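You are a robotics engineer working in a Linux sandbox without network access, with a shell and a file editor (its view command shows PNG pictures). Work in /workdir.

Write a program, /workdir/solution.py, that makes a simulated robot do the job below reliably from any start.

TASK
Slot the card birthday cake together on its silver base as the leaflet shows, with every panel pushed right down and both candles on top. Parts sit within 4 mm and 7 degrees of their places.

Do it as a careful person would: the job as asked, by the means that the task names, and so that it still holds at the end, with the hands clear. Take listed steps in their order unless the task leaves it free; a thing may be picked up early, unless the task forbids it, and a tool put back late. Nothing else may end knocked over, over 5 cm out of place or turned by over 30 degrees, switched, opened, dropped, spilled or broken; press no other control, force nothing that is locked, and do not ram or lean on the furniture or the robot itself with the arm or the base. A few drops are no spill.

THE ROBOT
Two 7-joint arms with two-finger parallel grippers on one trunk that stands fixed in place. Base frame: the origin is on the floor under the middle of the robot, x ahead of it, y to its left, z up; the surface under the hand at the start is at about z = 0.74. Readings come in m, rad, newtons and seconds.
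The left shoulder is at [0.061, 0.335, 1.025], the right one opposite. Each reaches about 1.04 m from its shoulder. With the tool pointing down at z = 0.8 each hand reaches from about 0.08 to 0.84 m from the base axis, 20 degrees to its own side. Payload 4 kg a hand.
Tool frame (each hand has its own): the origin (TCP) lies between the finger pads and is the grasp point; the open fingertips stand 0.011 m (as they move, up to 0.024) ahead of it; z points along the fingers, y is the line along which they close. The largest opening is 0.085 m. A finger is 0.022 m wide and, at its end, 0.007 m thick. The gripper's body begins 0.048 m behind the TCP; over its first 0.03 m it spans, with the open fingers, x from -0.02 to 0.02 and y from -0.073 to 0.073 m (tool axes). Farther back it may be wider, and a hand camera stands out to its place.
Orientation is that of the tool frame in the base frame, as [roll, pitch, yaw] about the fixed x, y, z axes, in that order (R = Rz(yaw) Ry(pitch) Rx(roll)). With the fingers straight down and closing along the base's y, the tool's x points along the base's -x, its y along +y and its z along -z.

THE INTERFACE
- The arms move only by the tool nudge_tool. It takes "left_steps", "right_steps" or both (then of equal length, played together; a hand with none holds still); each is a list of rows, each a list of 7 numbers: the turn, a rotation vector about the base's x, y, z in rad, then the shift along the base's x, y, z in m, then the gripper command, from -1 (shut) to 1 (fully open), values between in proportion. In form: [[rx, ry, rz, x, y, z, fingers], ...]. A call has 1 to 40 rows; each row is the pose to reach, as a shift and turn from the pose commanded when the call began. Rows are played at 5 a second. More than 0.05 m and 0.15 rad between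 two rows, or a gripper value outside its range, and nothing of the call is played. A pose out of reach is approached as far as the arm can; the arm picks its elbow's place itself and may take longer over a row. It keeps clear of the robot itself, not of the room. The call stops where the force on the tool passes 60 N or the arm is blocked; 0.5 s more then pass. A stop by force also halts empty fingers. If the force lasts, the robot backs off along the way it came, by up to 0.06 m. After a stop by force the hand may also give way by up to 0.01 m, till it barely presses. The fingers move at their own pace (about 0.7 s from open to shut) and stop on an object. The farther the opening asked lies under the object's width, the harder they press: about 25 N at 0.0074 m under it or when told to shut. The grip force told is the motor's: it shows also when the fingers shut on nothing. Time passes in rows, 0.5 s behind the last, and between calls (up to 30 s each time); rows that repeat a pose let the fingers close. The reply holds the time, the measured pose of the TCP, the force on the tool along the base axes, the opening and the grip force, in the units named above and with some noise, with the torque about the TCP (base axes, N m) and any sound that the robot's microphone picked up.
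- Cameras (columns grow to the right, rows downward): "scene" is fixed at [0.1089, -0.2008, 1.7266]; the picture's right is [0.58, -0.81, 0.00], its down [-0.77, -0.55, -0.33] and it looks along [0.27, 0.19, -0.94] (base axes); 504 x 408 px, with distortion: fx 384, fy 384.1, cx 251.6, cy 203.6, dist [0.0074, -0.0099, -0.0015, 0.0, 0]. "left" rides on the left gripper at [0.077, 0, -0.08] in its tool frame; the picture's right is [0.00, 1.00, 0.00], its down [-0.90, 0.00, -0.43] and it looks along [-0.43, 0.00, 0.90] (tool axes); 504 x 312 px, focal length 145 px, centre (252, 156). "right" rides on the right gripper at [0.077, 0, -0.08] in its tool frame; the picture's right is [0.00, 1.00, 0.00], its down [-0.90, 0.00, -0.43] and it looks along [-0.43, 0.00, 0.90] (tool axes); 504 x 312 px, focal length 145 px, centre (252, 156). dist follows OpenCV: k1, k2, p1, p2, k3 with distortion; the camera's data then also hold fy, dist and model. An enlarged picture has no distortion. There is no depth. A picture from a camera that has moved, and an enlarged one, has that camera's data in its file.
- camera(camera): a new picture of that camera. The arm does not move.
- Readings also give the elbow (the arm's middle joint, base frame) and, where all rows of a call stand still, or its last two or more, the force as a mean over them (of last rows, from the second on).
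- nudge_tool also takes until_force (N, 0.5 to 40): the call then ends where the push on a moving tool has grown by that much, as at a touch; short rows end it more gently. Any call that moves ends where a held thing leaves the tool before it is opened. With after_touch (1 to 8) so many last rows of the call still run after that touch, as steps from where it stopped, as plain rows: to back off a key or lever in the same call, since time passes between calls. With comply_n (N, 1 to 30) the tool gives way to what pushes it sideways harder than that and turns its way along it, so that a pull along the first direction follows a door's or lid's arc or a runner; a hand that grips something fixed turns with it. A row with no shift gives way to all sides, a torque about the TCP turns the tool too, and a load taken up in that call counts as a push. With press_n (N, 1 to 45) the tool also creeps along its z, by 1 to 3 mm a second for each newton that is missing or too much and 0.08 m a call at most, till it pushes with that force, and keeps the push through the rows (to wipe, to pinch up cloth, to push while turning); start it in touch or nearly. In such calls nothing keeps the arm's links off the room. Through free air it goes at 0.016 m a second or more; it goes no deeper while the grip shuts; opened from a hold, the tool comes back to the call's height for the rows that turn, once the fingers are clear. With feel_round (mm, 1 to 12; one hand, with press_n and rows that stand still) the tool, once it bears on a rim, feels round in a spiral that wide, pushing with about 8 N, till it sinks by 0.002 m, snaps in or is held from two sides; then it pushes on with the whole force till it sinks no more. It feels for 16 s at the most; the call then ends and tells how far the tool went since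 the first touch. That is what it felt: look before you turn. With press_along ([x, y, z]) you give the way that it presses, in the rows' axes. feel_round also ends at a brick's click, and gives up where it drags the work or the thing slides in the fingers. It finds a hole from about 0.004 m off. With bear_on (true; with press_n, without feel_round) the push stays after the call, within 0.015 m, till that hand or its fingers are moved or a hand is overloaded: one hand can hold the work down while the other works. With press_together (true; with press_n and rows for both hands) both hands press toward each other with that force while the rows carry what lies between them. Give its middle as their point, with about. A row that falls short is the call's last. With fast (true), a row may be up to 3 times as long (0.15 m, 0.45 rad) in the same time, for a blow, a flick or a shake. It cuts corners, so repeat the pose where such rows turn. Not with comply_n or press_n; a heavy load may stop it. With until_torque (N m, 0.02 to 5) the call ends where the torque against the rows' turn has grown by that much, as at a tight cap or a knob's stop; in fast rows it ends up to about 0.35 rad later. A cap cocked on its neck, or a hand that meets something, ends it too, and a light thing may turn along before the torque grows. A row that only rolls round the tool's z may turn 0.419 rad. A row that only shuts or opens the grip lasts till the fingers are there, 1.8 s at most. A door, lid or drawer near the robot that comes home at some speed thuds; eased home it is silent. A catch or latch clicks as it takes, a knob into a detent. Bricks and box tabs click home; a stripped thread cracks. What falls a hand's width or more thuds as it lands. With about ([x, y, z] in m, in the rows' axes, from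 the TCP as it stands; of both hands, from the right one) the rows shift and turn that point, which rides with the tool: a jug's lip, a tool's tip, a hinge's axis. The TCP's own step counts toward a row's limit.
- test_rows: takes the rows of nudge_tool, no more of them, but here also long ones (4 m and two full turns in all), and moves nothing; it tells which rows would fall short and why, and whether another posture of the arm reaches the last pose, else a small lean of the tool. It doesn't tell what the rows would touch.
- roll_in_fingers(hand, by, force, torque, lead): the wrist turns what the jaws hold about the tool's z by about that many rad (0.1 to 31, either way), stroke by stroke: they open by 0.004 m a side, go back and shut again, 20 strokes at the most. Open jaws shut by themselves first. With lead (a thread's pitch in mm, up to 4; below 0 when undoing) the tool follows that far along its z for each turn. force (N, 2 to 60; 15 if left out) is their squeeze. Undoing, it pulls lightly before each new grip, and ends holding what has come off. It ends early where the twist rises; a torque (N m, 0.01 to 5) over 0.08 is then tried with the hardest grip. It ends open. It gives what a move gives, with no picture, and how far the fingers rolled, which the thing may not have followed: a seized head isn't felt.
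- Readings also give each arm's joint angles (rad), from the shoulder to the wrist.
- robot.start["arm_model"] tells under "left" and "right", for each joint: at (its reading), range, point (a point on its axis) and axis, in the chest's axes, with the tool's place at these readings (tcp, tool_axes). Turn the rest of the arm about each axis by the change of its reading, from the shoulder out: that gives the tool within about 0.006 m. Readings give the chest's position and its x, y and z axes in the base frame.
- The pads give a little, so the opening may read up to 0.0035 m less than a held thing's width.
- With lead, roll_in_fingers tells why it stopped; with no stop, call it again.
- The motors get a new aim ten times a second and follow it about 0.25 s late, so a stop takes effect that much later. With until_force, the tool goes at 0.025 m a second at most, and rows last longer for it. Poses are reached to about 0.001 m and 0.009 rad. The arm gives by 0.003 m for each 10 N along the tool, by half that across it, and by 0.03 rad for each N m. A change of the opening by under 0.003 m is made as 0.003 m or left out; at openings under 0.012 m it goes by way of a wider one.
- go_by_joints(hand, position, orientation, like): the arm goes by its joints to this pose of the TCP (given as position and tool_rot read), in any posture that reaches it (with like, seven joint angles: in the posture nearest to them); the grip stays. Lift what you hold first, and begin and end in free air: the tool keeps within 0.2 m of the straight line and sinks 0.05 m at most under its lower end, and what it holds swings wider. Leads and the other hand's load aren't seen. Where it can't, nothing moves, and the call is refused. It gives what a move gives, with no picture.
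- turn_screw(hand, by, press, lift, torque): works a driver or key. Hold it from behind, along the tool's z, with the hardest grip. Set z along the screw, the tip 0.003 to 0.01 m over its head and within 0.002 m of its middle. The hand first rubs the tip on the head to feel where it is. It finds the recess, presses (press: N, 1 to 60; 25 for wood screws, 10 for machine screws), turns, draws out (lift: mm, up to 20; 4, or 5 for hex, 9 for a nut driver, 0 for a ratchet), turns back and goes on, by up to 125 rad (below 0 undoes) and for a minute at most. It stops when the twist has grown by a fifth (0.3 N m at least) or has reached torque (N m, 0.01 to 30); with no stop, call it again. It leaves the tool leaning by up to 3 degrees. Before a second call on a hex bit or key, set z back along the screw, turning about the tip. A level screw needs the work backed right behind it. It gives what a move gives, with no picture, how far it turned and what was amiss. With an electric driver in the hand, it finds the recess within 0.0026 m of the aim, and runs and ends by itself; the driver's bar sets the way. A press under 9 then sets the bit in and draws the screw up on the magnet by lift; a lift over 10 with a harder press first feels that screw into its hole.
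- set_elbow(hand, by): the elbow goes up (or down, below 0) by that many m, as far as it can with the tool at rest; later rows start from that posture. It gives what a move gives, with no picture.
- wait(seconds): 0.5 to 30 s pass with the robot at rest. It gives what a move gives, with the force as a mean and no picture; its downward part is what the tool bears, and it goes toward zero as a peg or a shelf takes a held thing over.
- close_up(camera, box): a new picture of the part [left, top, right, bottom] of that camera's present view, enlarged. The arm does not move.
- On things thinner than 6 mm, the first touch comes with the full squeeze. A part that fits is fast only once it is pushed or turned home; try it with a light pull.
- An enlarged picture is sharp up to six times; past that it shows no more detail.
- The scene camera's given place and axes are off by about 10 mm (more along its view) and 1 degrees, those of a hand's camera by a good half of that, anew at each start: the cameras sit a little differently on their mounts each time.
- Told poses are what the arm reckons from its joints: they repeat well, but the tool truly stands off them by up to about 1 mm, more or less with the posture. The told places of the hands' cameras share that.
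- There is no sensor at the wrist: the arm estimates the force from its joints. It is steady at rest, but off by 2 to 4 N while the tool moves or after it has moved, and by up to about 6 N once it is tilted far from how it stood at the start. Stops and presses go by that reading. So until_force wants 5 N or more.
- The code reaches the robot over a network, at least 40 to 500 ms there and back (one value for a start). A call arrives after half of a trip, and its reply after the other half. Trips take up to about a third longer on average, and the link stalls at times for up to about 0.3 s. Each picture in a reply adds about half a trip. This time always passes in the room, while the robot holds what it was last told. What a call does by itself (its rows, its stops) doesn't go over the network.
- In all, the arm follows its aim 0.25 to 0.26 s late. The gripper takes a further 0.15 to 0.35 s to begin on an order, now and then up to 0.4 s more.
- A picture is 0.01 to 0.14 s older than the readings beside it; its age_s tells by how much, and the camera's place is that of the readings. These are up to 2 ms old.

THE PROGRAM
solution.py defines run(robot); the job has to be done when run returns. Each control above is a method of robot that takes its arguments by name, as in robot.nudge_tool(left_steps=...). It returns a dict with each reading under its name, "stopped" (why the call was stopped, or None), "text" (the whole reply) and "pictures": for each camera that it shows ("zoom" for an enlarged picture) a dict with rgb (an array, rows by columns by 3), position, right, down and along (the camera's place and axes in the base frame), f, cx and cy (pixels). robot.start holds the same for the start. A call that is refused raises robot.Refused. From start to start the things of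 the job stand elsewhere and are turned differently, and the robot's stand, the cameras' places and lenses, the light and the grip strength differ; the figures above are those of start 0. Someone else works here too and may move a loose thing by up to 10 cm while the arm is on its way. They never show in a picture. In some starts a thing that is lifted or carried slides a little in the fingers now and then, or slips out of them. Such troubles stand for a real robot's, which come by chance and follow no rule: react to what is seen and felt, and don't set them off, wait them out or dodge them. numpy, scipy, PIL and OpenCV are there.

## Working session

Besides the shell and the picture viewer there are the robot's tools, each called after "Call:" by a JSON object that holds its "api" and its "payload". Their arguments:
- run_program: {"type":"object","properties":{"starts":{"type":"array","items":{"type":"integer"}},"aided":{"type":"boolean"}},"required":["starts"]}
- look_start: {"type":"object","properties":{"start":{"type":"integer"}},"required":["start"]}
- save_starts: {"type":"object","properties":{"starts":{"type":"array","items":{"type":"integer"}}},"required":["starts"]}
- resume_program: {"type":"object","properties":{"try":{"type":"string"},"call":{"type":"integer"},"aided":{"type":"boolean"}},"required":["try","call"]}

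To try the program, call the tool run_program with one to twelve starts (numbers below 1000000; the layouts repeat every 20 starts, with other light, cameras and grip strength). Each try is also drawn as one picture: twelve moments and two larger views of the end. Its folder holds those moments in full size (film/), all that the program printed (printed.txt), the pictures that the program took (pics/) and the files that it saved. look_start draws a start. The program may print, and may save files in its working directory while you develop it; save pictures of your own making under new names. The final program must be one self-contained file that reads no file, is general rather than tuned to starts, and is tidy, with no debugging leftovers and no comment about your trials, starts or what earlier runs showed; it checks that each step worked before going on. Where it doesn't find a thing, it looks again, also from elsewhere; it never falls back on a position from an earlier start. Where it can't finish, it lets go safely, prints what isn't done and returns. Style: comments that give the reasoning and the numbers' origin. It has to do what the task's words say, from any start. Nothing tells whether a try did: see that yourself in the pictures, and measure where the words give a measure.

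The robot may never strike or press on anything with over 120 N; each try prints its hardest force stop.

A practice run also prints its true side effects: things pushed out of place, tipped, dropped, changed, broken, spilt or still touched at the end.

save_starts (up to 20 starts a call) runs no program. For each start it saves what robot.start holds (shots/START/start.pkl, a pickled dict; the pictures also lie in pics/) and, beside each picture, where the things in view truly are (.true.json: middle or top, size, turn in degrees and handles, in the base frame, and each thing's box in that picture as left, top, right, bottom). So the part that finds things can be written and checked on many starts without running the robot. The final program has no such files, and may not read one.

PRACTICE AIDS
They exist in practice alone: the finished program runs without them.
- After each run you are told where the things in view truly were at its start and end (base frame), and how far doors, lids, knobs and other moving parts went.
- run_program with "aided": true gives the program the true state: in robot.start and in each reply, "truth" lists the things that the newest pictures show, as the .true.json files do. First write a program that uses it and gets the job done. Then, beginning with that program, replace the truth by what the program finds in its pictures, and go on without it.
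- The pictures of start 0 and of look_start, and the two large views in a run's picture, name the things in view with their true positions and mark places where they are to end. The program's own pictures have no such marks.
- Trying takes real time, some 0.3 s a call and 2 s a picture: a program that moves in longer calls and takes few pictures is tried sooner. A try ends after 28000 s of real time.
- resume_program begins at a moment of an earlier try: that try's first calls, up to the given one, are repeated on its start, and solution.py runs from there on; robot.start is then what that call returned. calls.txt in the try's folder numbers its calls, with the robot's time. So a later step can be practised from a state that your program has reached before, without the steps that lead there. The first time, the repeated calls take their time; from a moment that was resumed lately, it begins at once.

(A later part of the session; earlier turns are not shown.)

```bash
cd /workdir && cat build.sh && wc -l src/*.py dev/*.py && cat src/a_head.py src/b_see.py
```

```text
#!/bin/bash
# build.sh [dev]
cd /workdir
if [ "$1" = dev ]; then cat src/*.py dev/wrap.py > solution.py; else cat src/*.py > solution.py; fi
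python -c "import ast;ast.parse(open('solution.py').read())" && wc -l solution.py
   194 src/a_head.py
   215 src/b_see.py
   231 src/c_parts.py
   126 src/d_hand.py
   408 src/e_job.py
    32 dev/capture.py
    21 dev/e1.py
    14 dev/e10.py
   140 dev/e11.py
    27 dev/e12.py
    27 dev/e13.py
    32 dev/e14.py
    24 dev/e15.py
    37 dev/e16.py
    34 dev/e17.py
    18 dev/e18.py
    36 dev/e19.py
    11 dev/e2.py
    57 dev/e3.py
    66 dev/e4.py
    52 dev/e5.py
    26 dev/e6.py
    22 dev/e7.py
    78 dev/e8.py
    79 dev/e9.py
    19 dev/k2.py
    24 dev/kin.py
    53 dev/lib0.py
     9 dev/rec.py
    33 dev/rect.py
    31 dev/rect2.py
    36 dev/rect3.py
    18 dev/regress.py
    15 dev/replay.py
    12 dev/sheet.py
    18 dev/summ.py
    28 dev/t1.py
    16 dev/t10.py
    11 dev/t11.py
    20 dev/t2.py
     8 dev/t3.py
    43 dev/t4.py
    25 dev/t5.py
    27 dev/t6.py
    15 dev/t7.py
    20 dev/t8.py
    11 dev/t9.py
    65 dev/wrap.py
    36 dev/x0.py
    16 dev/x1.py
    22 dev/x2.py
  2638 total
"""Slot the card birthday cake together on its silver base.

The leaflet's order: the five pink panels go into the base's slots, tallest first; the five
cream panels go crosswise into the pink ones; the two candles go on the tall pink panel.

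The slots leave 0.3 mm a side, far less than the cameras are mounted to, so each hand's camera
is first calibrated on the base. Then, part by part, one hand finds and takes the part, the
other hand's camera measures how it lies in the fingers, and the first hand feels it into its
place and pushes it down till the height shows that it is home.

Lengths are in m and angles in rad. Sizes of the kit were measured in close-up pictures.
"""
import itertools
from contextlib import suppress
from dataclasses import dataclass

import cv2
import numpy as np
from scipy import ndimage
from scipy.optimize import least_squares
from scipy.spatial import cKDTree
from scipy.spatial.transform import Rotation

MM = 0.001
QUARTER = np.pi / 2
X, Y, Z = np.eye(3)


class Trouble(Exception):
    """A step did not work."""


class Slipped(Trouble):
    """The part is no longer in the fingers."""


# ---------------------------------------------------------------------------------- geometry

def length(vector):
    return np.linalg.norm(vector, axis=-1)


def turn(vector):
    return Rotation.from_rotvec(vector).as_matrix()


def turn_between(R_from, R_to):
    return Rotation.from_matrix(R_to @ R_from.T).as_rotvec()


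class Pose:
    """A rigid frame: its origin p and its axes, the columns of R. Calling it maps points."""

    def __init__(self, p=(0, 0, 0), R=np.eye(3)):
        self.p, self.R = np.array(p, float), np.array(R, float)

    def __mul__(self, other):
        return Pose(self(other.p), self.R @ other.R)

    def __call__(self, points):
        return np.asarray(points) @ self.R.T + self.p

    def inverse(self):
        return Pose(-self.p @ self.R, self.R.T)

    def shifted(self, by):
        return Pose(self.p + by, self.R)

    def at_height(self, z):
        return self.shifted(Z * (z - self.p[2]))

    def varied(self, change):
        """This frame shifted by change[:3] and turned by change[3:], both in its own axes."""
        return self * Pose(change[:3], turn(change[3:]))

    @property
    def yaw(self):
        return np.arctan2(self.R[1, 0], self.R[0, 0])


def upright(p, yaw=0.0):
    return Pose(p, turn(Z * yaw))


def nearest_yaw(yaw, wanted):
    """The parts look the same after half a turn: the equal yaw that is nearest to the wanted."""
    return yaw + np.pi * round((wanted - yaw) / np.pi)


def grid(centre, half, step):
    """A level square of points round the centre; its rows go along x, its columns along y."""
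    count = round(half / step)
    ticks = np.arange(-count, count + 1) * step
    return np.asarray(centre) + ticks[:, None, None] * X + ticks[None, :, None] * Y


def flat(points):
    """Points seen from above, as complex numbers: multiplying turns them."""
    return points[..., 0] + 1j * points[..., 1]


def corners(low, high):
    return np.array(list(itertools.product(*zip(low, high))))


# ----------------------------------------------------------------------------------- the kit
# The base's frame lies in the middle of its top, with the slots along its y. A part's frame
# has x along the card and z up; it lies in the middle of the edge that the part stands on
# (a pink panel's tab reaches below it).

TABLE = 0.74
BOARD_THICKNESS = 10 * MM
BASE_RADIUS, BASE_THICKNESS = 85 * MM, 12 * MM
SLOTS = np.array([0, 30, -30, 58, -58]) * MM      # in the leaflet's order; slits lie alike
SLOT_LENGTH, SLOT_WIDTH = 50.8 * MM, 2.6 * MM
CARD = 2 * MM
TAB, TAB_WIDTH = 9 * MM, 50 * MM
HOLDER = 12 * MM                                  # height of the blocks that the parts wait in

TIER_TOPS = np.array([34, 62, 88]) * MM
DOT_HEIGHTS = np.array([15.5, 43.5, 69.5]) * MM
DOT_RADIUS = 1.35 * MM
ICING = 8.5 * MM                                  # the printed band along each tier's top
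# Width and number of printed dots of each tier, from the bottom up.
TALL = ((148 * MM, 14), (102 * MM, 10), (50 * MM, 5))
MEDIUM = ((135.3 * MM, 13), (82.5 * MM, 8))
LOW = ((91.9 * MM, 9),)

CANDLE_WIDTH, CANDLE_HEIGHT = 16 * MM, 54 * MM
CANDLE_BODY = 41 * MM                             # the teal part, under the flame
NOTCH_OFFSET, NOTCH_SEAT = 15 * MM, 73 * MM       # where a candle's foot ends on the tall pink
NOTCH_CATCH = 7 * MM

# How far off a part may be, along the card and across it, and still find its way in (measured
# by trying: tabs and slits have slanted corners, but the base's slots have none).
PLAY = {"pink": (2 * MM, 0.6 * MM), "cream": (2.5 * MM, 1.3 * MM), "teal": (1.6 * MM, MM)}


@dataclass
class Part:
    name: str
    colour: str
    tiers: tuple
    width: float
    height: float
    tab: float
    place: Pose          # where it belongs, in the base's frame
    catch: float         # how far over that place it first meets its slot
    release: float       # how far over that place the fingers let go
    grip_along: float    # the fingers' place along the card
    grip_depth: float    # how far the fingertips reach down from its top

    def box(self, margin):
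        """Corners of a box round the part, in its own frame."""
        half = self.width / 2 + margin
        return corners([-half, -margin, -self.tab - margin], [half, margin, self.height + margin])

    def outline(self):
        """Points round the part's edge, 2 mm apart; their mean is near its centre of mass."""
        widths = [width for width, _ in self.tiers] or [self.width]
        levels = [0, *TIER_TOPS[:len(widths) - 1], self.height]
        side = [(TAB_WIDTH / 2, 0, -self.tab), (TAB_WIDTH / 2, 0, 0)] if self.tab else []
        side += [(width / 2, 0, z) for k, width in enumerate(widths) for z in levels[k:k + 2]]
        ring = np.array(side + [(-x, y, z) for x, y, z in side[::-1]] + side[:1])
        return np.vstack([np.linspace(a, b, round(length(b - a) / (2 * MM)), endpoint=False)
                          for a, b in zip(ring, ring[1:])])


def leaflet():
    """The twelve parts in the order of the leaflet's steps.

    The fingers' knuckles begin 39 mm behind the tips and must stay over the next panel, which
    is up to 28 mm taller. So a panel is let go a little high, and then pushed down. A cream
    panel is held 15 mm off its middle, where the 22 mm wide fingers pass between two pink ones.
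    A candle is held by its body, and let go just short of its seat: a push would bend the pink
    panel, which springs back and tips the candles.
    """
    sizes = [("tall", TALL)] + 2 * [("medium", MEDIUM)] + 2 * [("low", LOW)]
    pinks, creams = [], []
    for (size, tiers), offset in zip(sizes, SLOTS):
        width, height = tiers[0][0], TIER_TOPS[len(tiers) - 1]
        pinks.append(Part(f"{size} pink panel", "pink", tiers, width, height, TAB,
                          upright(X * offset, QUARTER), catch=TAB, release=4 * MM,
                          grip_along=0, grip_depth=15 * MM))
        creams.append(Part(f"{size} cream panel", "cream", tiers, width, height, 0,
                           upright(Y * offset), catch=height, release=7 * MM,
                           grip_along=15 * MM, grip_depth=17 * MM))
    candles = [Part("candle", "teal", (), CANDLE_WIDTH, CANDLE_HEIGHT, 0,
                    upright([0, side * NOTCH_OFFSET, NOTCH_SEAT]), catch=NOTCH_CATCH,
                    release=1.5 * MM, grip_along=0, grip_depth=26 * MM)
               for side in (-1, 1)]
    return pinks + creams + candles


# ---------------------------------------------------------------------------------- pictures

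class View:
    """A picture and the camera that took it; mount is the camera's error on its hand."""

    def __init__(self, picture, mount=Pose()):
        axes = np.array([picture[k] for k in ("right", "down", "along")], float).T
        self.told = Pose(picture["position"], Rotation.from_matrix(axes).as_matrix())
        self.camera = self.told * mount
        self.f = picture["f"]
        self.centre = np.array([picture["cx"], picture["cy"]]) - 0.5    # in pixel indices
        self.rgb = np.asarray(picture["rgb"], np.float32)

    def project(self, points, camera=None):
        local = (camera or self.camera).inverse()(points)
        return self.centre + self.f * local[..., :2] / np.maximum(local[..., 2:], 1e-6)

    def rays(self, pixels):
        return np.insert((pixels - self.centre) / self.f, 2, 1, axis=-1)

    def onto_plane(self, pixels, point, normal):
        rays = self.rays(pixels) @ self.camera.R.T
        reach = ((point - self.camera.p) @ normal) / (rays @ normal)
        return self.camera.p + rays * reach[..., None]

    def sample(self, channel, points, outside=np.nan):
        """The channel's values where these points show."""
        u, v = np.moveaxis(self.project(points), -1, 0)
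        return ndimage.map_coordinates(channel, [v, u], order=1, cval=outside)

    def ratio(self, a, b):
        """Log ratio of two colours, the same in light and shade; the 8 calms dark pixels."""
        a, b = (self.rgb[..., "rgb".index(name)] + 8 for name in (a, b))
        return np.log(a / b)

    def brightness(self):
        """Red light without the gamma, so that a blurred edge lies at half height."""
        return (self.rgb[..., 0] / 255) ** 2.2

    def board(self):
        """1 on the blue board (blue over red: 0.7 and more), 0 on the rest (0.3 and less)."""
        return ramp(self.ratio("b", "r"), 0.4, 0.65)

    def pink(self):
        """Only the pink card has less green than both red and blue."""
        return ramp(np.minimum(self.ratio("r", "g"), self.ratio("b", "g")), 0.03, 0.13)

    def teal(self):
        """Green over the other two is 0.32 on a candle and 0.03 on the board; flames are red."""
        green = (self.ratio("g", "r") + self.ratio("g", "b")) / 2
        return ramp(green, 0.08, 0.28) * ramp(self.ratio("g", "r"), 0, 0.3)


def ramp(value, low, high):
    return np.clip((value - low) / (high - low), 0, 1)


def fit_pose(pose, misfit, freedom, noise=0.2):
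    """Robust fit of misfits in mm; freedom is how far each of the six changes may go (0: not)."""
    free = np.flatnonzero(freedom)
    scale = np.asarray(freedom, float)[free]

    def varied(x):
        change = np.zeros(6)
        change[free] = x * scale
        return pose.varied(change)

    fit = least_squares(lambda x: np.r_[misfit(varied(x)), noise * x], np.zeros(len(free)),
                        loss="soft_l1", f_scale=noise)
    return varied(fit.x)


@dataclass
class Edges:
    """Edge points of a flat thing (in its own frame) and the pixels where they were seen."""
    view: View
    points: np.ndarray
    normals: np.ndarray
    face: np.ndarray
    pixels: np.ndarray

    def misfit(self, pose, camera=None):
        """How far each edge lies from where the pose puts it, in mm."""
        camera = pose.inverse() * (camera or self.view.camera)
        rays = self.view.rays(self.pixels) @ camera.R.T
        reach = ((self.points - camera.p) @ self.face) / (rays @ self.face)
        seen = camera.p + rays * reach[:, None]
        return ((seen - self.points) * self.normals).sum(axis=1) / MM

    def agreeing(self, pose, within=0.5):
        return (abs(self.misfit(pose)) < within).sum()


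def find_edges(view, channel, least, pose, outline, reach):
    """Look along each normal of the outline for the steepest fall, of at least that height."""
    points, normals, face = outline
    steps, step = np.linspace(-reach, reach, 41, retstep=True)
    profiles = view.sample(channel, pose(points[:, None] + normals[:, None] * steps[:, None]))
    blur = max(1.5, 0.4 * MM / step)              # about a pixel
    fall = ndimage.gaussian_filter1d(profiles, blur, axis=1, order=1, mode="nearest")
    fall *= -blur * np.sqrt(2 * np.pi)            # a sharp step now reads as its height
    seen = np.isfinite(fall).all(axis=1)
    fall = np.nan_to_num(fall)
    best = fall.argmax(axis=1)
    seen &= (best > 0) & (best < len(steps) - 1) & (fall.max(axis=1) > least)
    before, peak, after = (fall[seen, best[seen] + k] for k in (-1, 0, 1))
    offset = steps[best[seen]] + step / 2 * (before - after) / (before - 2 * peak + after - 1e-9)
    pixels = view.project(pose(points[seen] + normals[seen] * offset[:, None]))
    return Edges(view, points[seen], normals[seen], face, pixels)


def fit_outline(view, channel, least, pose, outline, freedom, reaches):
    """Draw the pose onto the outline's edges, searching less widely each time."""
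    for reach in reaches:
        edges = find_edges(view, channel, least, pose, outline, reach)
        if len(edges.points) >= 8:
            pose = fit_pose(pose, edges.misfit, freedom)
    return pose, edges


# -------------------------------------------------------------------------- seeing the base

BASE_BOX = corners([-0.1, -0.1, 0], [0.1, 0.1, 0])
BASE_CONTRAST = 0.04      # the shaded silver is still this much brighter than board and slots
DISC_SCORE = 0.35         # an empty base scores about 0.9, one with panels on it 0.5


def base_outline(slots=()):
    """The rim (120 points) and these slots; normals point from the bright top into the dark."""
    angles = np.linspace(0, 2 * np.pi, 120, endpoint=False)
    normals = list(np.c_[np.cos(angles), np.sin(angles), 0 * angles])
    points = [normal * BASE_RADIUS for normal in normals]
    for x, side in itertools.product(slots, (-1, 1)):
        for y in np.linspace(-0.42, 0.42, 8) * SLOT_LENGTH:
            points.append([x + side * SLOT_WIDTH / 2, y, 0])
            normals.append(-side * X)
        points.append([x, side * SLOT_LENGTH / 2, 0])
        normals.append(-side * Y)
    return np.array(points), np.array(normals), Z


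def spot_base(view, near, radius):
    """Middle of the best disc of the base's size with blue board all round it, and its score."""
    step, ring = 2 * MM, 16 * MM
    places = grid(near, radius + BASE_RADIUS + ring, step)
    board = view.sample(view.board(), places, outside=0.5)
    beyond = length(grid([0, 0, 0], BASE_RADIUS + ring, step)) - BASE_RADIUS
    outer, inner = (beyond > step) & (beyond < ring), (beyond < -step) & (beyond > -ring)
    score = cv2.filter2D(board, -1, (outer / outer.sum() - inner / inner.sum()).astype(np.float32))
    best = np.unravel_index(score.argmax(), score.shape)
    return places[best], score[best]


def slot_yaw(view, base, slots):
    """The turn of the base, from where it is thought to be, at which its slots look darkest."""
    along = np.linspace(-0.4, 0.4, 9) * SLOT_LENGTH
    lines = (slots[:, None, None] * X + along[:, None] * Y).reshape(-1, 3)
    widened = ndimage.minimum_filter(view.brightness(), 5)
    yaws = np.radians(np.arange(-90, 90))
    light = [view.sample(widened, base(lines @ turn(Z * yaw).T), outside=1).mean() for yaw in yaws]
    return yaws[np.argmin(ndimage.gaussian_filter1d(light, 1.5, mode="wrap"))]


def empty_base_edges(view, near):
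    """Rim and slots of the empty base in a picture from a camera that is not yet calibrated.

    Such a camera may be 0.02 m and 0.03 rad off, so all six changes are left free.
    """
    light = view.brightness()
    base = upright(spot_base(view, near.p, 0.03)[0], near.yaw)
    base, _ = fit_outline(view, light, BASE_CONTRAST, base, base_outline(),
                          [0.02, 0.02, 0.02, 0.01, 0.01, 0], [20 * MM, 8 * MM, 4 * MM, 2 * MM])
    base = base.varied([0, 0, 0, 0, 0, slot_yaw(view, base, SLOTS)])
    base, edges = fit_outline(view, light, BASE_CONTRAST, base, base_outline(SLOTS),
                              [0.02, 0.02, 0.02, 0.03, 0.03, 0.03], [2.8 * MM, 1.4 * MM, 1.4 * MM])
    return upright(base.p, base.yaw), edges


def fit_mount(sightings, base):
    """The camera's mount and the level base that explain all the sightings, and the misfits."""
    def poses(x):
        return Pose().varied(x[:6]), base.varied([*x[6:9], 0, 0, x[9]])

    def misfit(x):
        mount, place = poses(x)
        return np.concatenate([edges.misfit(place, edges.view.told * mount) for edges in sightings])

    spread = np.repeat([0.01, 0.02], 3)           # how far mounts are said to be off
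    fit = least_squares(lambda x: np.r_[misfit(x), 0.2 * x[:6] / spread], np.zeros(10),
                        loss="soft_l1", f_scale=0.2, x_scale=MM)
    return *poses(fit.x), misfit(fit.x)


def track_base(view, base, slots):
    """The base near its last place, by its rim and its empty slots; None if it isn't there.

    With all panels in, half of the rim's 120 points still show.
    """
    light = view.brightness()
    base, rim = fit_outline(view, light, BASE_CONTRAST, base, base_outline(),
                            [5 * MM, 5 * MM, 0, 0, 0, 0], [5 * MM, 2 * MM])
    if rim.agreeing(base) < 35:
        return None
    if not len(slots):
        return base
    for turned in (0, slot_yaw(view, base, slots)):
        fitted, edges = fit_outline(view, light, BASE_CONTRAST, base.varied([0, 0, 0, 0, 0, turned]),
                                    base_outline(slots), [2 * MM, 2 * MM, 0, 0, 0, 0.02],
                                    [2 * MM, 1.4 * MM])
        on_slots = length(edges.points) < BASE_RADIUS - MM
        if (abs(edges.misfit(fitted)[on_slots]) < 0.5).sum() > 12 * len(slots):     # of 18 each
            return fitted
    return None
```

```bash
cd /workdir && cat src/c_parts.py
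```

```text
# -------------------------------------------------------------------------- seeing the parts

def board_area(view, places):
    """Which of a grid's places lie within the outline of the largest blue patch."""
    labels, count = ndimage.label(view.sample(view.board(), places, outside=0) > 0.5)
    if not count:
        raise Trouble("the board is not in view")
    largest = labels == 1 + np.bincount(labels.ravel())[1:].argmax()
    hull = cv2.convexHull(np.argwhere(largest.T))
    return cv2.fillConvexPoly(np.zeros(labels.shape, np.uint8), hull, 1) > 0


def survey(view, base, part):
    """Rough poses of what may be this part on the board, the likeliest first.

    A candle is a teal patch. A panel is a long patch that is not blue, within the board's
    outline, and pink or not; its length tells its size well enough to sort by.
    """
    step = 1.5 * MM
    level = base.p + Z * (part.height / 2 - BASE_THICKNESS)
    places = grid(level, 0.48, step)
    on_board = ndimage.binary_erosion(board_area(view, places), iterations=4)
    # Whatever is seen through the space over the base belongs to the cake.
    sight = (view.camera.p - places) / (view.camera.p[2] - level[2])
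    for height in np.linspace(0, NOTCH_SEAT + CANDLE_HEIGHT, 5):
        passes = places + sight * (base.p[2] + height - level[2])
        on_board &= length(passes[..., :2] - base.p[:2]) > BASE_RADIUS * (1 - 5 * height) + 5 * MM

    thing = view.teal() if part.colour == "teal" else 1 - view.board()
    labels, count = ndimage.label(on_board & (view.sample(thing, places, outside=0) > 0.5),
                                  np.ones((3, 3)))
    pink = view.sample(view.pink(), places, outside=0)
    found = []
    for label in 1 + np.flatnonzero(np.bincount(labels.ravel())[1:] * step ** 2 > 30 * MM ** 2):
        patch = labels == label
        points = places[patch]
        way = np.linalg.eigh(np.cov(points.T))[1][:, -1]
        along = (points - points.mean(axis=0)) @ way
        middle = points.mean(axis=0) + way * (along.max() + along.min()) / 2
        foot = middle + Z * (part.tab - part.height / 2)
        if part.colour == "teal":
            found.append((-len(points), upright(foot, QUARTER)))
        elif np.ptp(along) > 0.6 * part.width and (pink[patch].mean() > 0.15) == (part.colour == "pink"):
            # Of two alike the farther goes first: that frees the nearer one's face to be seen.
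            doubt = abs(np.ptp(along) - part.width) - 0.1 * middle[0]
            found.append((doubt, upright(foot, np.arctan2(way[1], way[0]))))
    return [pose for _, pose in sorted(found, key=lambda entry: entry[0])]


def dot_rows(part):
    """The panel's printed dots, tier by tier, less those that a slit cuts.

    Slits go half way through the height at their place: from above on pink panels, from below
    on cream ones.
    """
    widths = np.array([width for width, _ in part.tiers])
    slits = SLOTS[abs(SLOTS) < part.width / 2]
    slit_ends = np.array([TIER_TOPS[(widths > 2 * abs(x)).sum() - 1] / 2 for x in slits])
    rows = []
    for (width, count), z in zip(part.tiers, DOT_HEIGHTS):
        cuts = z + DOT_RADIUS > slit_ends if part.colour == "pink" else z - DOT_RADIUS < slit_ends
        xs = (np.arange(count) - (count - 1) / 2) * width / count
        whole = (abs(xs[:, None] - slits[cuts]) > DOT_RADIUS + SLOT_WIDTH / 2).all(axis=1)
        rows.append(xs[whole, None] * X + z * Z)
    return rows


def find_dots(view, distance):
    """Pixels of small red blobs (by the Hessian's determinant), for dots at this distance.

    A dot answers with 0.06 even when it is blurred and seen aslant. The red over green of the
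    card is about 0 or more, that of the board's grid, which has the dots' pitch, under -0.3.
    """
    sigma = max(1.0, 0.55 * DOT_RADIUS * view.f / distance)
    red, uu, vv, uv, du, dv = (ndimage.gaussian_filter(view.ratio("r", "g"), sigma, order=order)
                               for order in ((0, 0), (0, 2), (2, 0), (1, 1), (0, 1), (1, 0)))
    det = uu * vv - uv ** 2
    blob = np.sqrt(np.maximum(det, 0)) * sigma ** 2 * (uu < 0)
    peak = (blob == ndimage.maximum_filter(blob, 2 * int(sigma) + 3)) & (blob > 0.03) & (red > -0.1)
    v, u = np.nonzero(peak)
    to_summit = np.c_[(uv * dv - vv * du)[peak], (uv * du - uu * dv)[peak]] / det[peak][:, None]
    order = np.argsort(-blob[peak])
    return (np.c_[u, v] + to_summit)[order[length(to_summit[order]) < 1.2][:200]]


def match_dots(view, rows, guess, normal, freedom, plausible=None):
    """A panel's pose from these rows of dots, or None. It may have moved square to the normal.

    Any two blobs that lie one pitch apart may be two neighbours in a row. The best few of the
    poses that follow are fitted. Both end dots must show, as a shift by a pitch fits the rest.
    """
    model = np.vstack(rows)
    distance = length(guess(model.mean(axis=0)) - view.camera.p)
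    pixels = find_dots(view, distance)
    trials = []
    for row in map(guess, rows):
        along, gaps = row[-1] - row[0], length(np.diff(row, axis=0))
        pitch = gaps.min()
        middles = ((row[1:] + row[:-1]) / 2)[gaps < 1.5 * pitch]
        seen = view.onto_plane(pixels, row[0], normal)
        for i, j in np.argwhere(abs(length(seen[:, None] - seen) - pitch) < 0.07 * pitch):
            way = seen[j] - seen[i]
            R = turn(normal * np.arctan2(np.cross(along, way) @ normal, along @ way))
            trials += [Pose((seen[i] + seen[j]) / 2 - R @ middle, R) * guess for middle in middles]
    trials = list(filter(plausible, trials))
    if not trials:
        return None
    tree, pixel_mm = cKDTree(pixels), distance / view.f / MM

    def nearest(points):
        """The distance in mm from each point to the nearest blob, and that blob."""
        apart, index = tree.query(view.project(points))
        return apart * pixel_mm, pixels[index]

    doubts = nearest(np.array([pose(model) for pose in trials]))[0].clip(max=2.5).sum(axis=1)
    best, best_share = None, 0.6
    for pose in (trials[k] for k in np.argsort(doubts)[:6]):
        face = model + Y * CARD / 2 * np.sign(pose.inverse()(view.camera.p)[1])
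        for limit in (2.5, 1.5, 0.8):
            apart, blobs = nearest(pose(face))
            hit = apart < limit
            pose = fit_pose(pose, lambda p: (view.project(p(face)) - blobs)[hit].ravel() * pixel_mm,
                            freedom, noise=0.1)
        hit = nearest(pose(face))[0] < 0.5
        if hit[0] and hit[len(rows[0]) - 1] and hit.mean() > best_share:
            best, best_share = pose, hit.mean()
    return best


def match_icing(view, part, poses):
    """For each pose, how well the bands of icing show where it puts them, from -1 to 1.

    In green light they are brighter than a pink card and darker than a cream one.
    """
    heights = np.arange(HOLDER + MM / 2, part.height, MM)
    tier = np.searchsorted(TIER_TOPS, heights)
    along = np.array(part.tiers)[tier, :1] * np.linspace(-0.46, 0.46, 16)
    points = (along[..., None] * X + heights[:, None, None] * Z).reshape(-1, 3)
    bright = np.repeat((TIER_TOPS[tier] - heights < ICING) == (part.colour == "pink"), 16)
    green = view.sample(np.log(view.rgb[..., 1] + 8), np.array([pose(points) for pose in poses]), 0)
    green -= green.mean(axis=1, keepdims=True)
    return (green * bright).mean(axis=1) / (green.std(axis=1) * bright.std() + 1e-6)


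def candle_outline(camera, low, high):
    """The silhouette of the teal body between two heights, for a camera in the candle's frame."""
    points, normals = [], []
    for side in (-1, 1):
        for z in np.linspace(low + 2 * MM, high - 2 * MM, 14):
            points.append([side * CANDLE_WIDTH / 2, 0, z])
            normals.append(side * X)
        for x in np.linspace(5, 7, 5) * MM:       # beside the slit below and the flame above
            points.append([side * x, 0, low if low == 0 else high])
            normals.append(-Z if low == 0 else Z)
    points, normals = np.array(points), np.array(normals)
    # Where the camera sees the card's cut edge, the silhouette is that of the far face.
    edge_shows = ((camera - points) * normals).sum(axis=1) > 0
    points[:, 1] = np.where(edge_shows, -1, 1) * np.sign(camera[1]) * CARD / 2
    return points, normals, Y


def match_candle(view, guess, low, high, freedom):
    """The candle's pose from its teal body between two heights, or None.

    A coarse search over the free changes for teal inside the outline and none outside it
    starts the edge fit.
    """
    teal = view.teal()
    outline = points, normals, _ = candle_outline(guess.inverse()(view.camera.p), low, high)
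    ticks = [np.linspace(-reach, reach, 15) if reach else [0] for reach in freedom]
    trials = [guess.varied(change) for change in itertools.product(*ticks)]
    inside, outside = (view.sample(teal, np.array([pose(points + normals * by) for pose in trials]), 0)
                       for by in (-2 * MM, 2 * MM))
    pose = trials[(inside - outside).sum(axis=1).argmax()]
    pose, edges = fit_outline(view, teal, 0.3, pose, outline, freedom, [3 * MM, 2 * MM])
    return pose if edges.agreeing(pose, within=0.8) > 0.7 * len(points) else None


def match_standing(view, part, guess):
    """The pose of the part that stands upright within 0.04 m of the guess, or None."""
    if part.tiers:
        pose = match_dots(view, dot_rows(part), guess, Z, [3 * MM, 3 * MM, MM, 0.02, 0.01, 0.05],
                          lambda trial: length(trial.p - guess.p) < 0.04)
    else:
        places = grid(guess(Z * (HOLDER + CANDLE_BODY) / 2), 0.04, MM)
        teal = ndimage.gaussian_filter(view.sample(view.teal(), places, outside=0), 5)
        middle = Pose(places[np.unravel_index(teal.argmax(), teal.shape)], guess.R)
        pose = match_candle(view, middle.at_height(guess.p[2]), HOLDER + 4 * MM, CANDLE_BODY,
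                            [6 * MM, 6 * MM, 0, 0, 0, 1.0])
    # The board's height is known better than the dots tell it.
    return pose and upright(pose(Z * part.height / 2), pose.yaw).at_height(guess.p[2])


def match_held(view, part, guess):
    """The pose of the held part, or None. It can only have slid between the pads' faces."""
    if part.tiers:
        return match_dots(view, dot_rows(part), guess, guess.R[:, 1],
                          [0.01, MM, 0.01, 0.005, 0.1, 0.005],
                          lambda trial: length(trial.p - guess.p) < 0.04
                          and length(turn_between(guess.R, trial.R)) < 0.4)
    return match_candle(view, guess, 0, CANDLE_HEIGHT - part.grip_depth - 2 * MM,
                        [12 * MM, 0, 12 * MM, 0, 0.3, 0])


def match_fallen(view, part, board):
    """The pose of the panel however it lies, or None; board is the height of the board's top.

    The bottom row of dots gives a line. It is sought at several heights, as match_dots allows
    for 7 % of the distance, and a sloping row looks like a lower one. The icing and the other
    dots then tell how the panel is rolled round that line; it cannot reach into the board.
    """
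    rows, outline, to_row = dot_rows(part), part.outline(), Pose(Z * DOT_HEIGHTS[0])
    for height in np.array([10, 45, 80, -30]) * MM:
        middle = view.onto_plane(np.array(view.rgb.shape[1::-1]) / 2, Z * (board + height), Z)
        line = match_dots(view, rows[:1], Pose(middle, turn(X * QUARTER)) * to_row.inverse(), Z,
                          [0.02, 0.05, 0.02, 0, 0.05, 0.3])
        if line is None:
            continue
        poses = [line * to_row.varied([0, 0, 0, roll, 0, 0]) * to_row.inverse()
                 for roll in np.radians(np.arange(360))]
        distance = length(line.p - view.camera.p)
        dots = view.project(np.array([pose(np.vstack(rows)) for pose in poses]))
        apart = cKDTree(find_dots(view, distance)).query(dots)[0] * distance / view.f
        sunk = np.array([board - pose(outline)[:, 2].min() for pose in poses])
        icing = match_icing(view, part, poses)
        best = np.argmax(icing - ramp(apart, 0, 2 * MM).mean(axis=1) - ramp(sunk, 0, 0.05))
        if icing[best] > 0.5:
            return poses[best]
    return None
```

```bash
cd /workdir && cat src/d_hand.py
```

```text
# --------------------------------------------------------------------------------- the hands

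SHOULDER = np.array([0.061, 0.335, 1.025])        # the left one
FINGERTIP = 24 * MM                               # shut fingertips ahead of the tool's origin
WRIST = 0.31                                      # the wrist behind it, from the arm's model
WRIST_NEAR, WRIST_FAR = 0.275, 0.69               # from the shoulder, short of the elbow's stops
WIDE, APPROACH, RELEASE, SHUT = 85 * MM, 22 * MM, 14 * MM, 0.0      # openings
ROW_SHIFT, ROW_TURN, ROWS = 0.048, 0.145, 40      # just within what nudge_tool takes


def pointing_down(p, yaw=0.0, lean=0.0):
    """A tool pose; the lean tips the fingers the way that the camera looks."""
    return Pose(p, turn(Z * yaw) @ turn(-Y * lean) @ np.diag([-1, 1, -1]))


class Hand:
    """One arm with its gripper and camera.

    The last joint is in the middle of its range at a yaw of half a turn, so the hands work
    within about a quarter turn of that. Turning further (towards inward) swings the elbow in,
    away from the room's walls.
    """

    def __init__(self, robot, name):
        self.robot, self.name = robot, name
        self.side = 1 if name == "left" else -1
        self.neutral, self.inward = self.side * 2 * QUARTER, self.side * 3 * QUARTER
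        self.shoulder = SHOULDER * [1, self.side, 1]
        self.read(robot.start)
        self.aim = self.pose                      # the pose that rows count from
        self.opening = WIDE
        self.held = None                          # the held part's frame in the tool's
        self.lens = View(robot.start["pictures"][name])
        self.camera = self.pose.inverse() * self.lens.told
        self.mount = Pose()

    def read(self, reply):
        R = Rotation.from_euler("xyz", reply[self.name + "_tool_rot"]).as_matrix()
        self.pose = Pose(reply[self.name + "_position"], R)
        self.width = reply[self.name + "_width"]

    def reach(self, tool):
        """Distance from the shoulder to the wrist."""
        return length(tool(-Z * WRIST) - self.shoulder)

    def look(self, points=None):
        """A picture, enlarged round the points if there are any."""
        if points is None:
            picture = self.robot.camera(camera=self.name)["pictures"][self.name]
        else:
            size = np.array(self.lens.rgb.shape[1::-1])
            pixels = self.lens.project(points, self.pose * self.camera * self.mount)
            low = np.clip(pixels.min(axis=0), 0, size - 20)
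            high = np.clip(pixels.max(axis=0), low + 20, size)
            box = np.r_[low, high].tolist()
            picture = self.robot.close_up(camera=self.name, box=box)["pictures"]["zoom"]
        return View(picture, self.mount)

    def play(self, poses, **options):
        """Play these poses as rows; returns why the arm stopped, if it did."""
        for first in range(0, len(poses), ROWS):
            chunk = poses[first:first + ROWS]
            rows = np.array([[*turn_between(self.aim.R, pose.R), *(pose.p - self.aim.p),
                              2 * self.opening / WIDE - 1] for pose in chunk])
            reply = self.robot.nudge_tool(**{self.name + "_steps": rows.tolist()}, **options)
            self.read(reply)
            self.aim = self.pose if reply["stopped"] else chunk[-1]
            if self.held and self.width < CARD / 2:
                self.held = None
                raise Slipped("it slipped out of the fingers")
            if reply["stopped"]:
                return reply["stopped"]
        return None

    def way(self, targets, step):
        """Rows along straight legs through the targets, and one more to come to rest."""
        poses = [self.aim]
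        for target in targets:
            start = poses[-1]
            shift, rotation = target.p - start.p, turn_between(start.R, target.R)
            count = int(max(length(shift) / step, length(rotation) / ROW_TURN)) + 1
            poses += [Pose(start.p + shift * share, turn(rotation * share) @ start.R)
                      for share in np.arange(1, count + 1) / count]
        return poses[1:] + poses[-1:]

    def arrive(self, target, stopped):
        """Check that the hand got there; short of its aim, rows count from where it is."""
        off = length(self.pose.p - target.p)
        self.aim = self.pose if stopped or off > 1.5 * MM else target
        if stopped or off > 6 * MM:
            raise Trouble(f"the {self.name} hand did not get there: {stopped or 'out of reach'}")

    def move(self, *targets, step=ROW_SHIFT, opening=None):
        """Go through free air."""
        if opening is not None:
            self.opening = opening
        self.arrive(targets[-1], self.play(self.way(targets, step)))

    def push(self, *targets):
        """Go slowly, and stop at a push of 10 N; returns how far over the last target it ended."""
        self.play(self.way(targets, step=5 * MM), until_force=10)
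        return self.pose.p[2] - targets[-1].p[2]

    def set_fingers(self, opening):
        self.opening = opening
        self.play([self.aim])

    def rise_to(self, z):
        """The pose straight above, as the first leg of a move; no lower than the hand is."""
        return self.aim.at_height(max(z, self.aim.p[2]))

    def unwind(self, p):
        """Go there by the joints, into a plain elbow-up posture.

        Rows leave the elbow to drift a little with each round trip, till a joint is at its end.
        """
        tool = pointing_down(p, self.neutral)
        bearing = np.arctan2(*(tool.p - self.shoulder)[1::-1])
        reply = self.robot.go_by_joints(
            hand=self.name, position=tool.p.tolist(),
            orientation=Rotation.from_matrix(tool.R).as_euler("xyz").tolist(),
            like=[-self.side * bearing, 0.3, 0, 1.6, 0, 1.3, 0])
        self.read(reply)
        self.arrive(tool, reply["stopped"])
```

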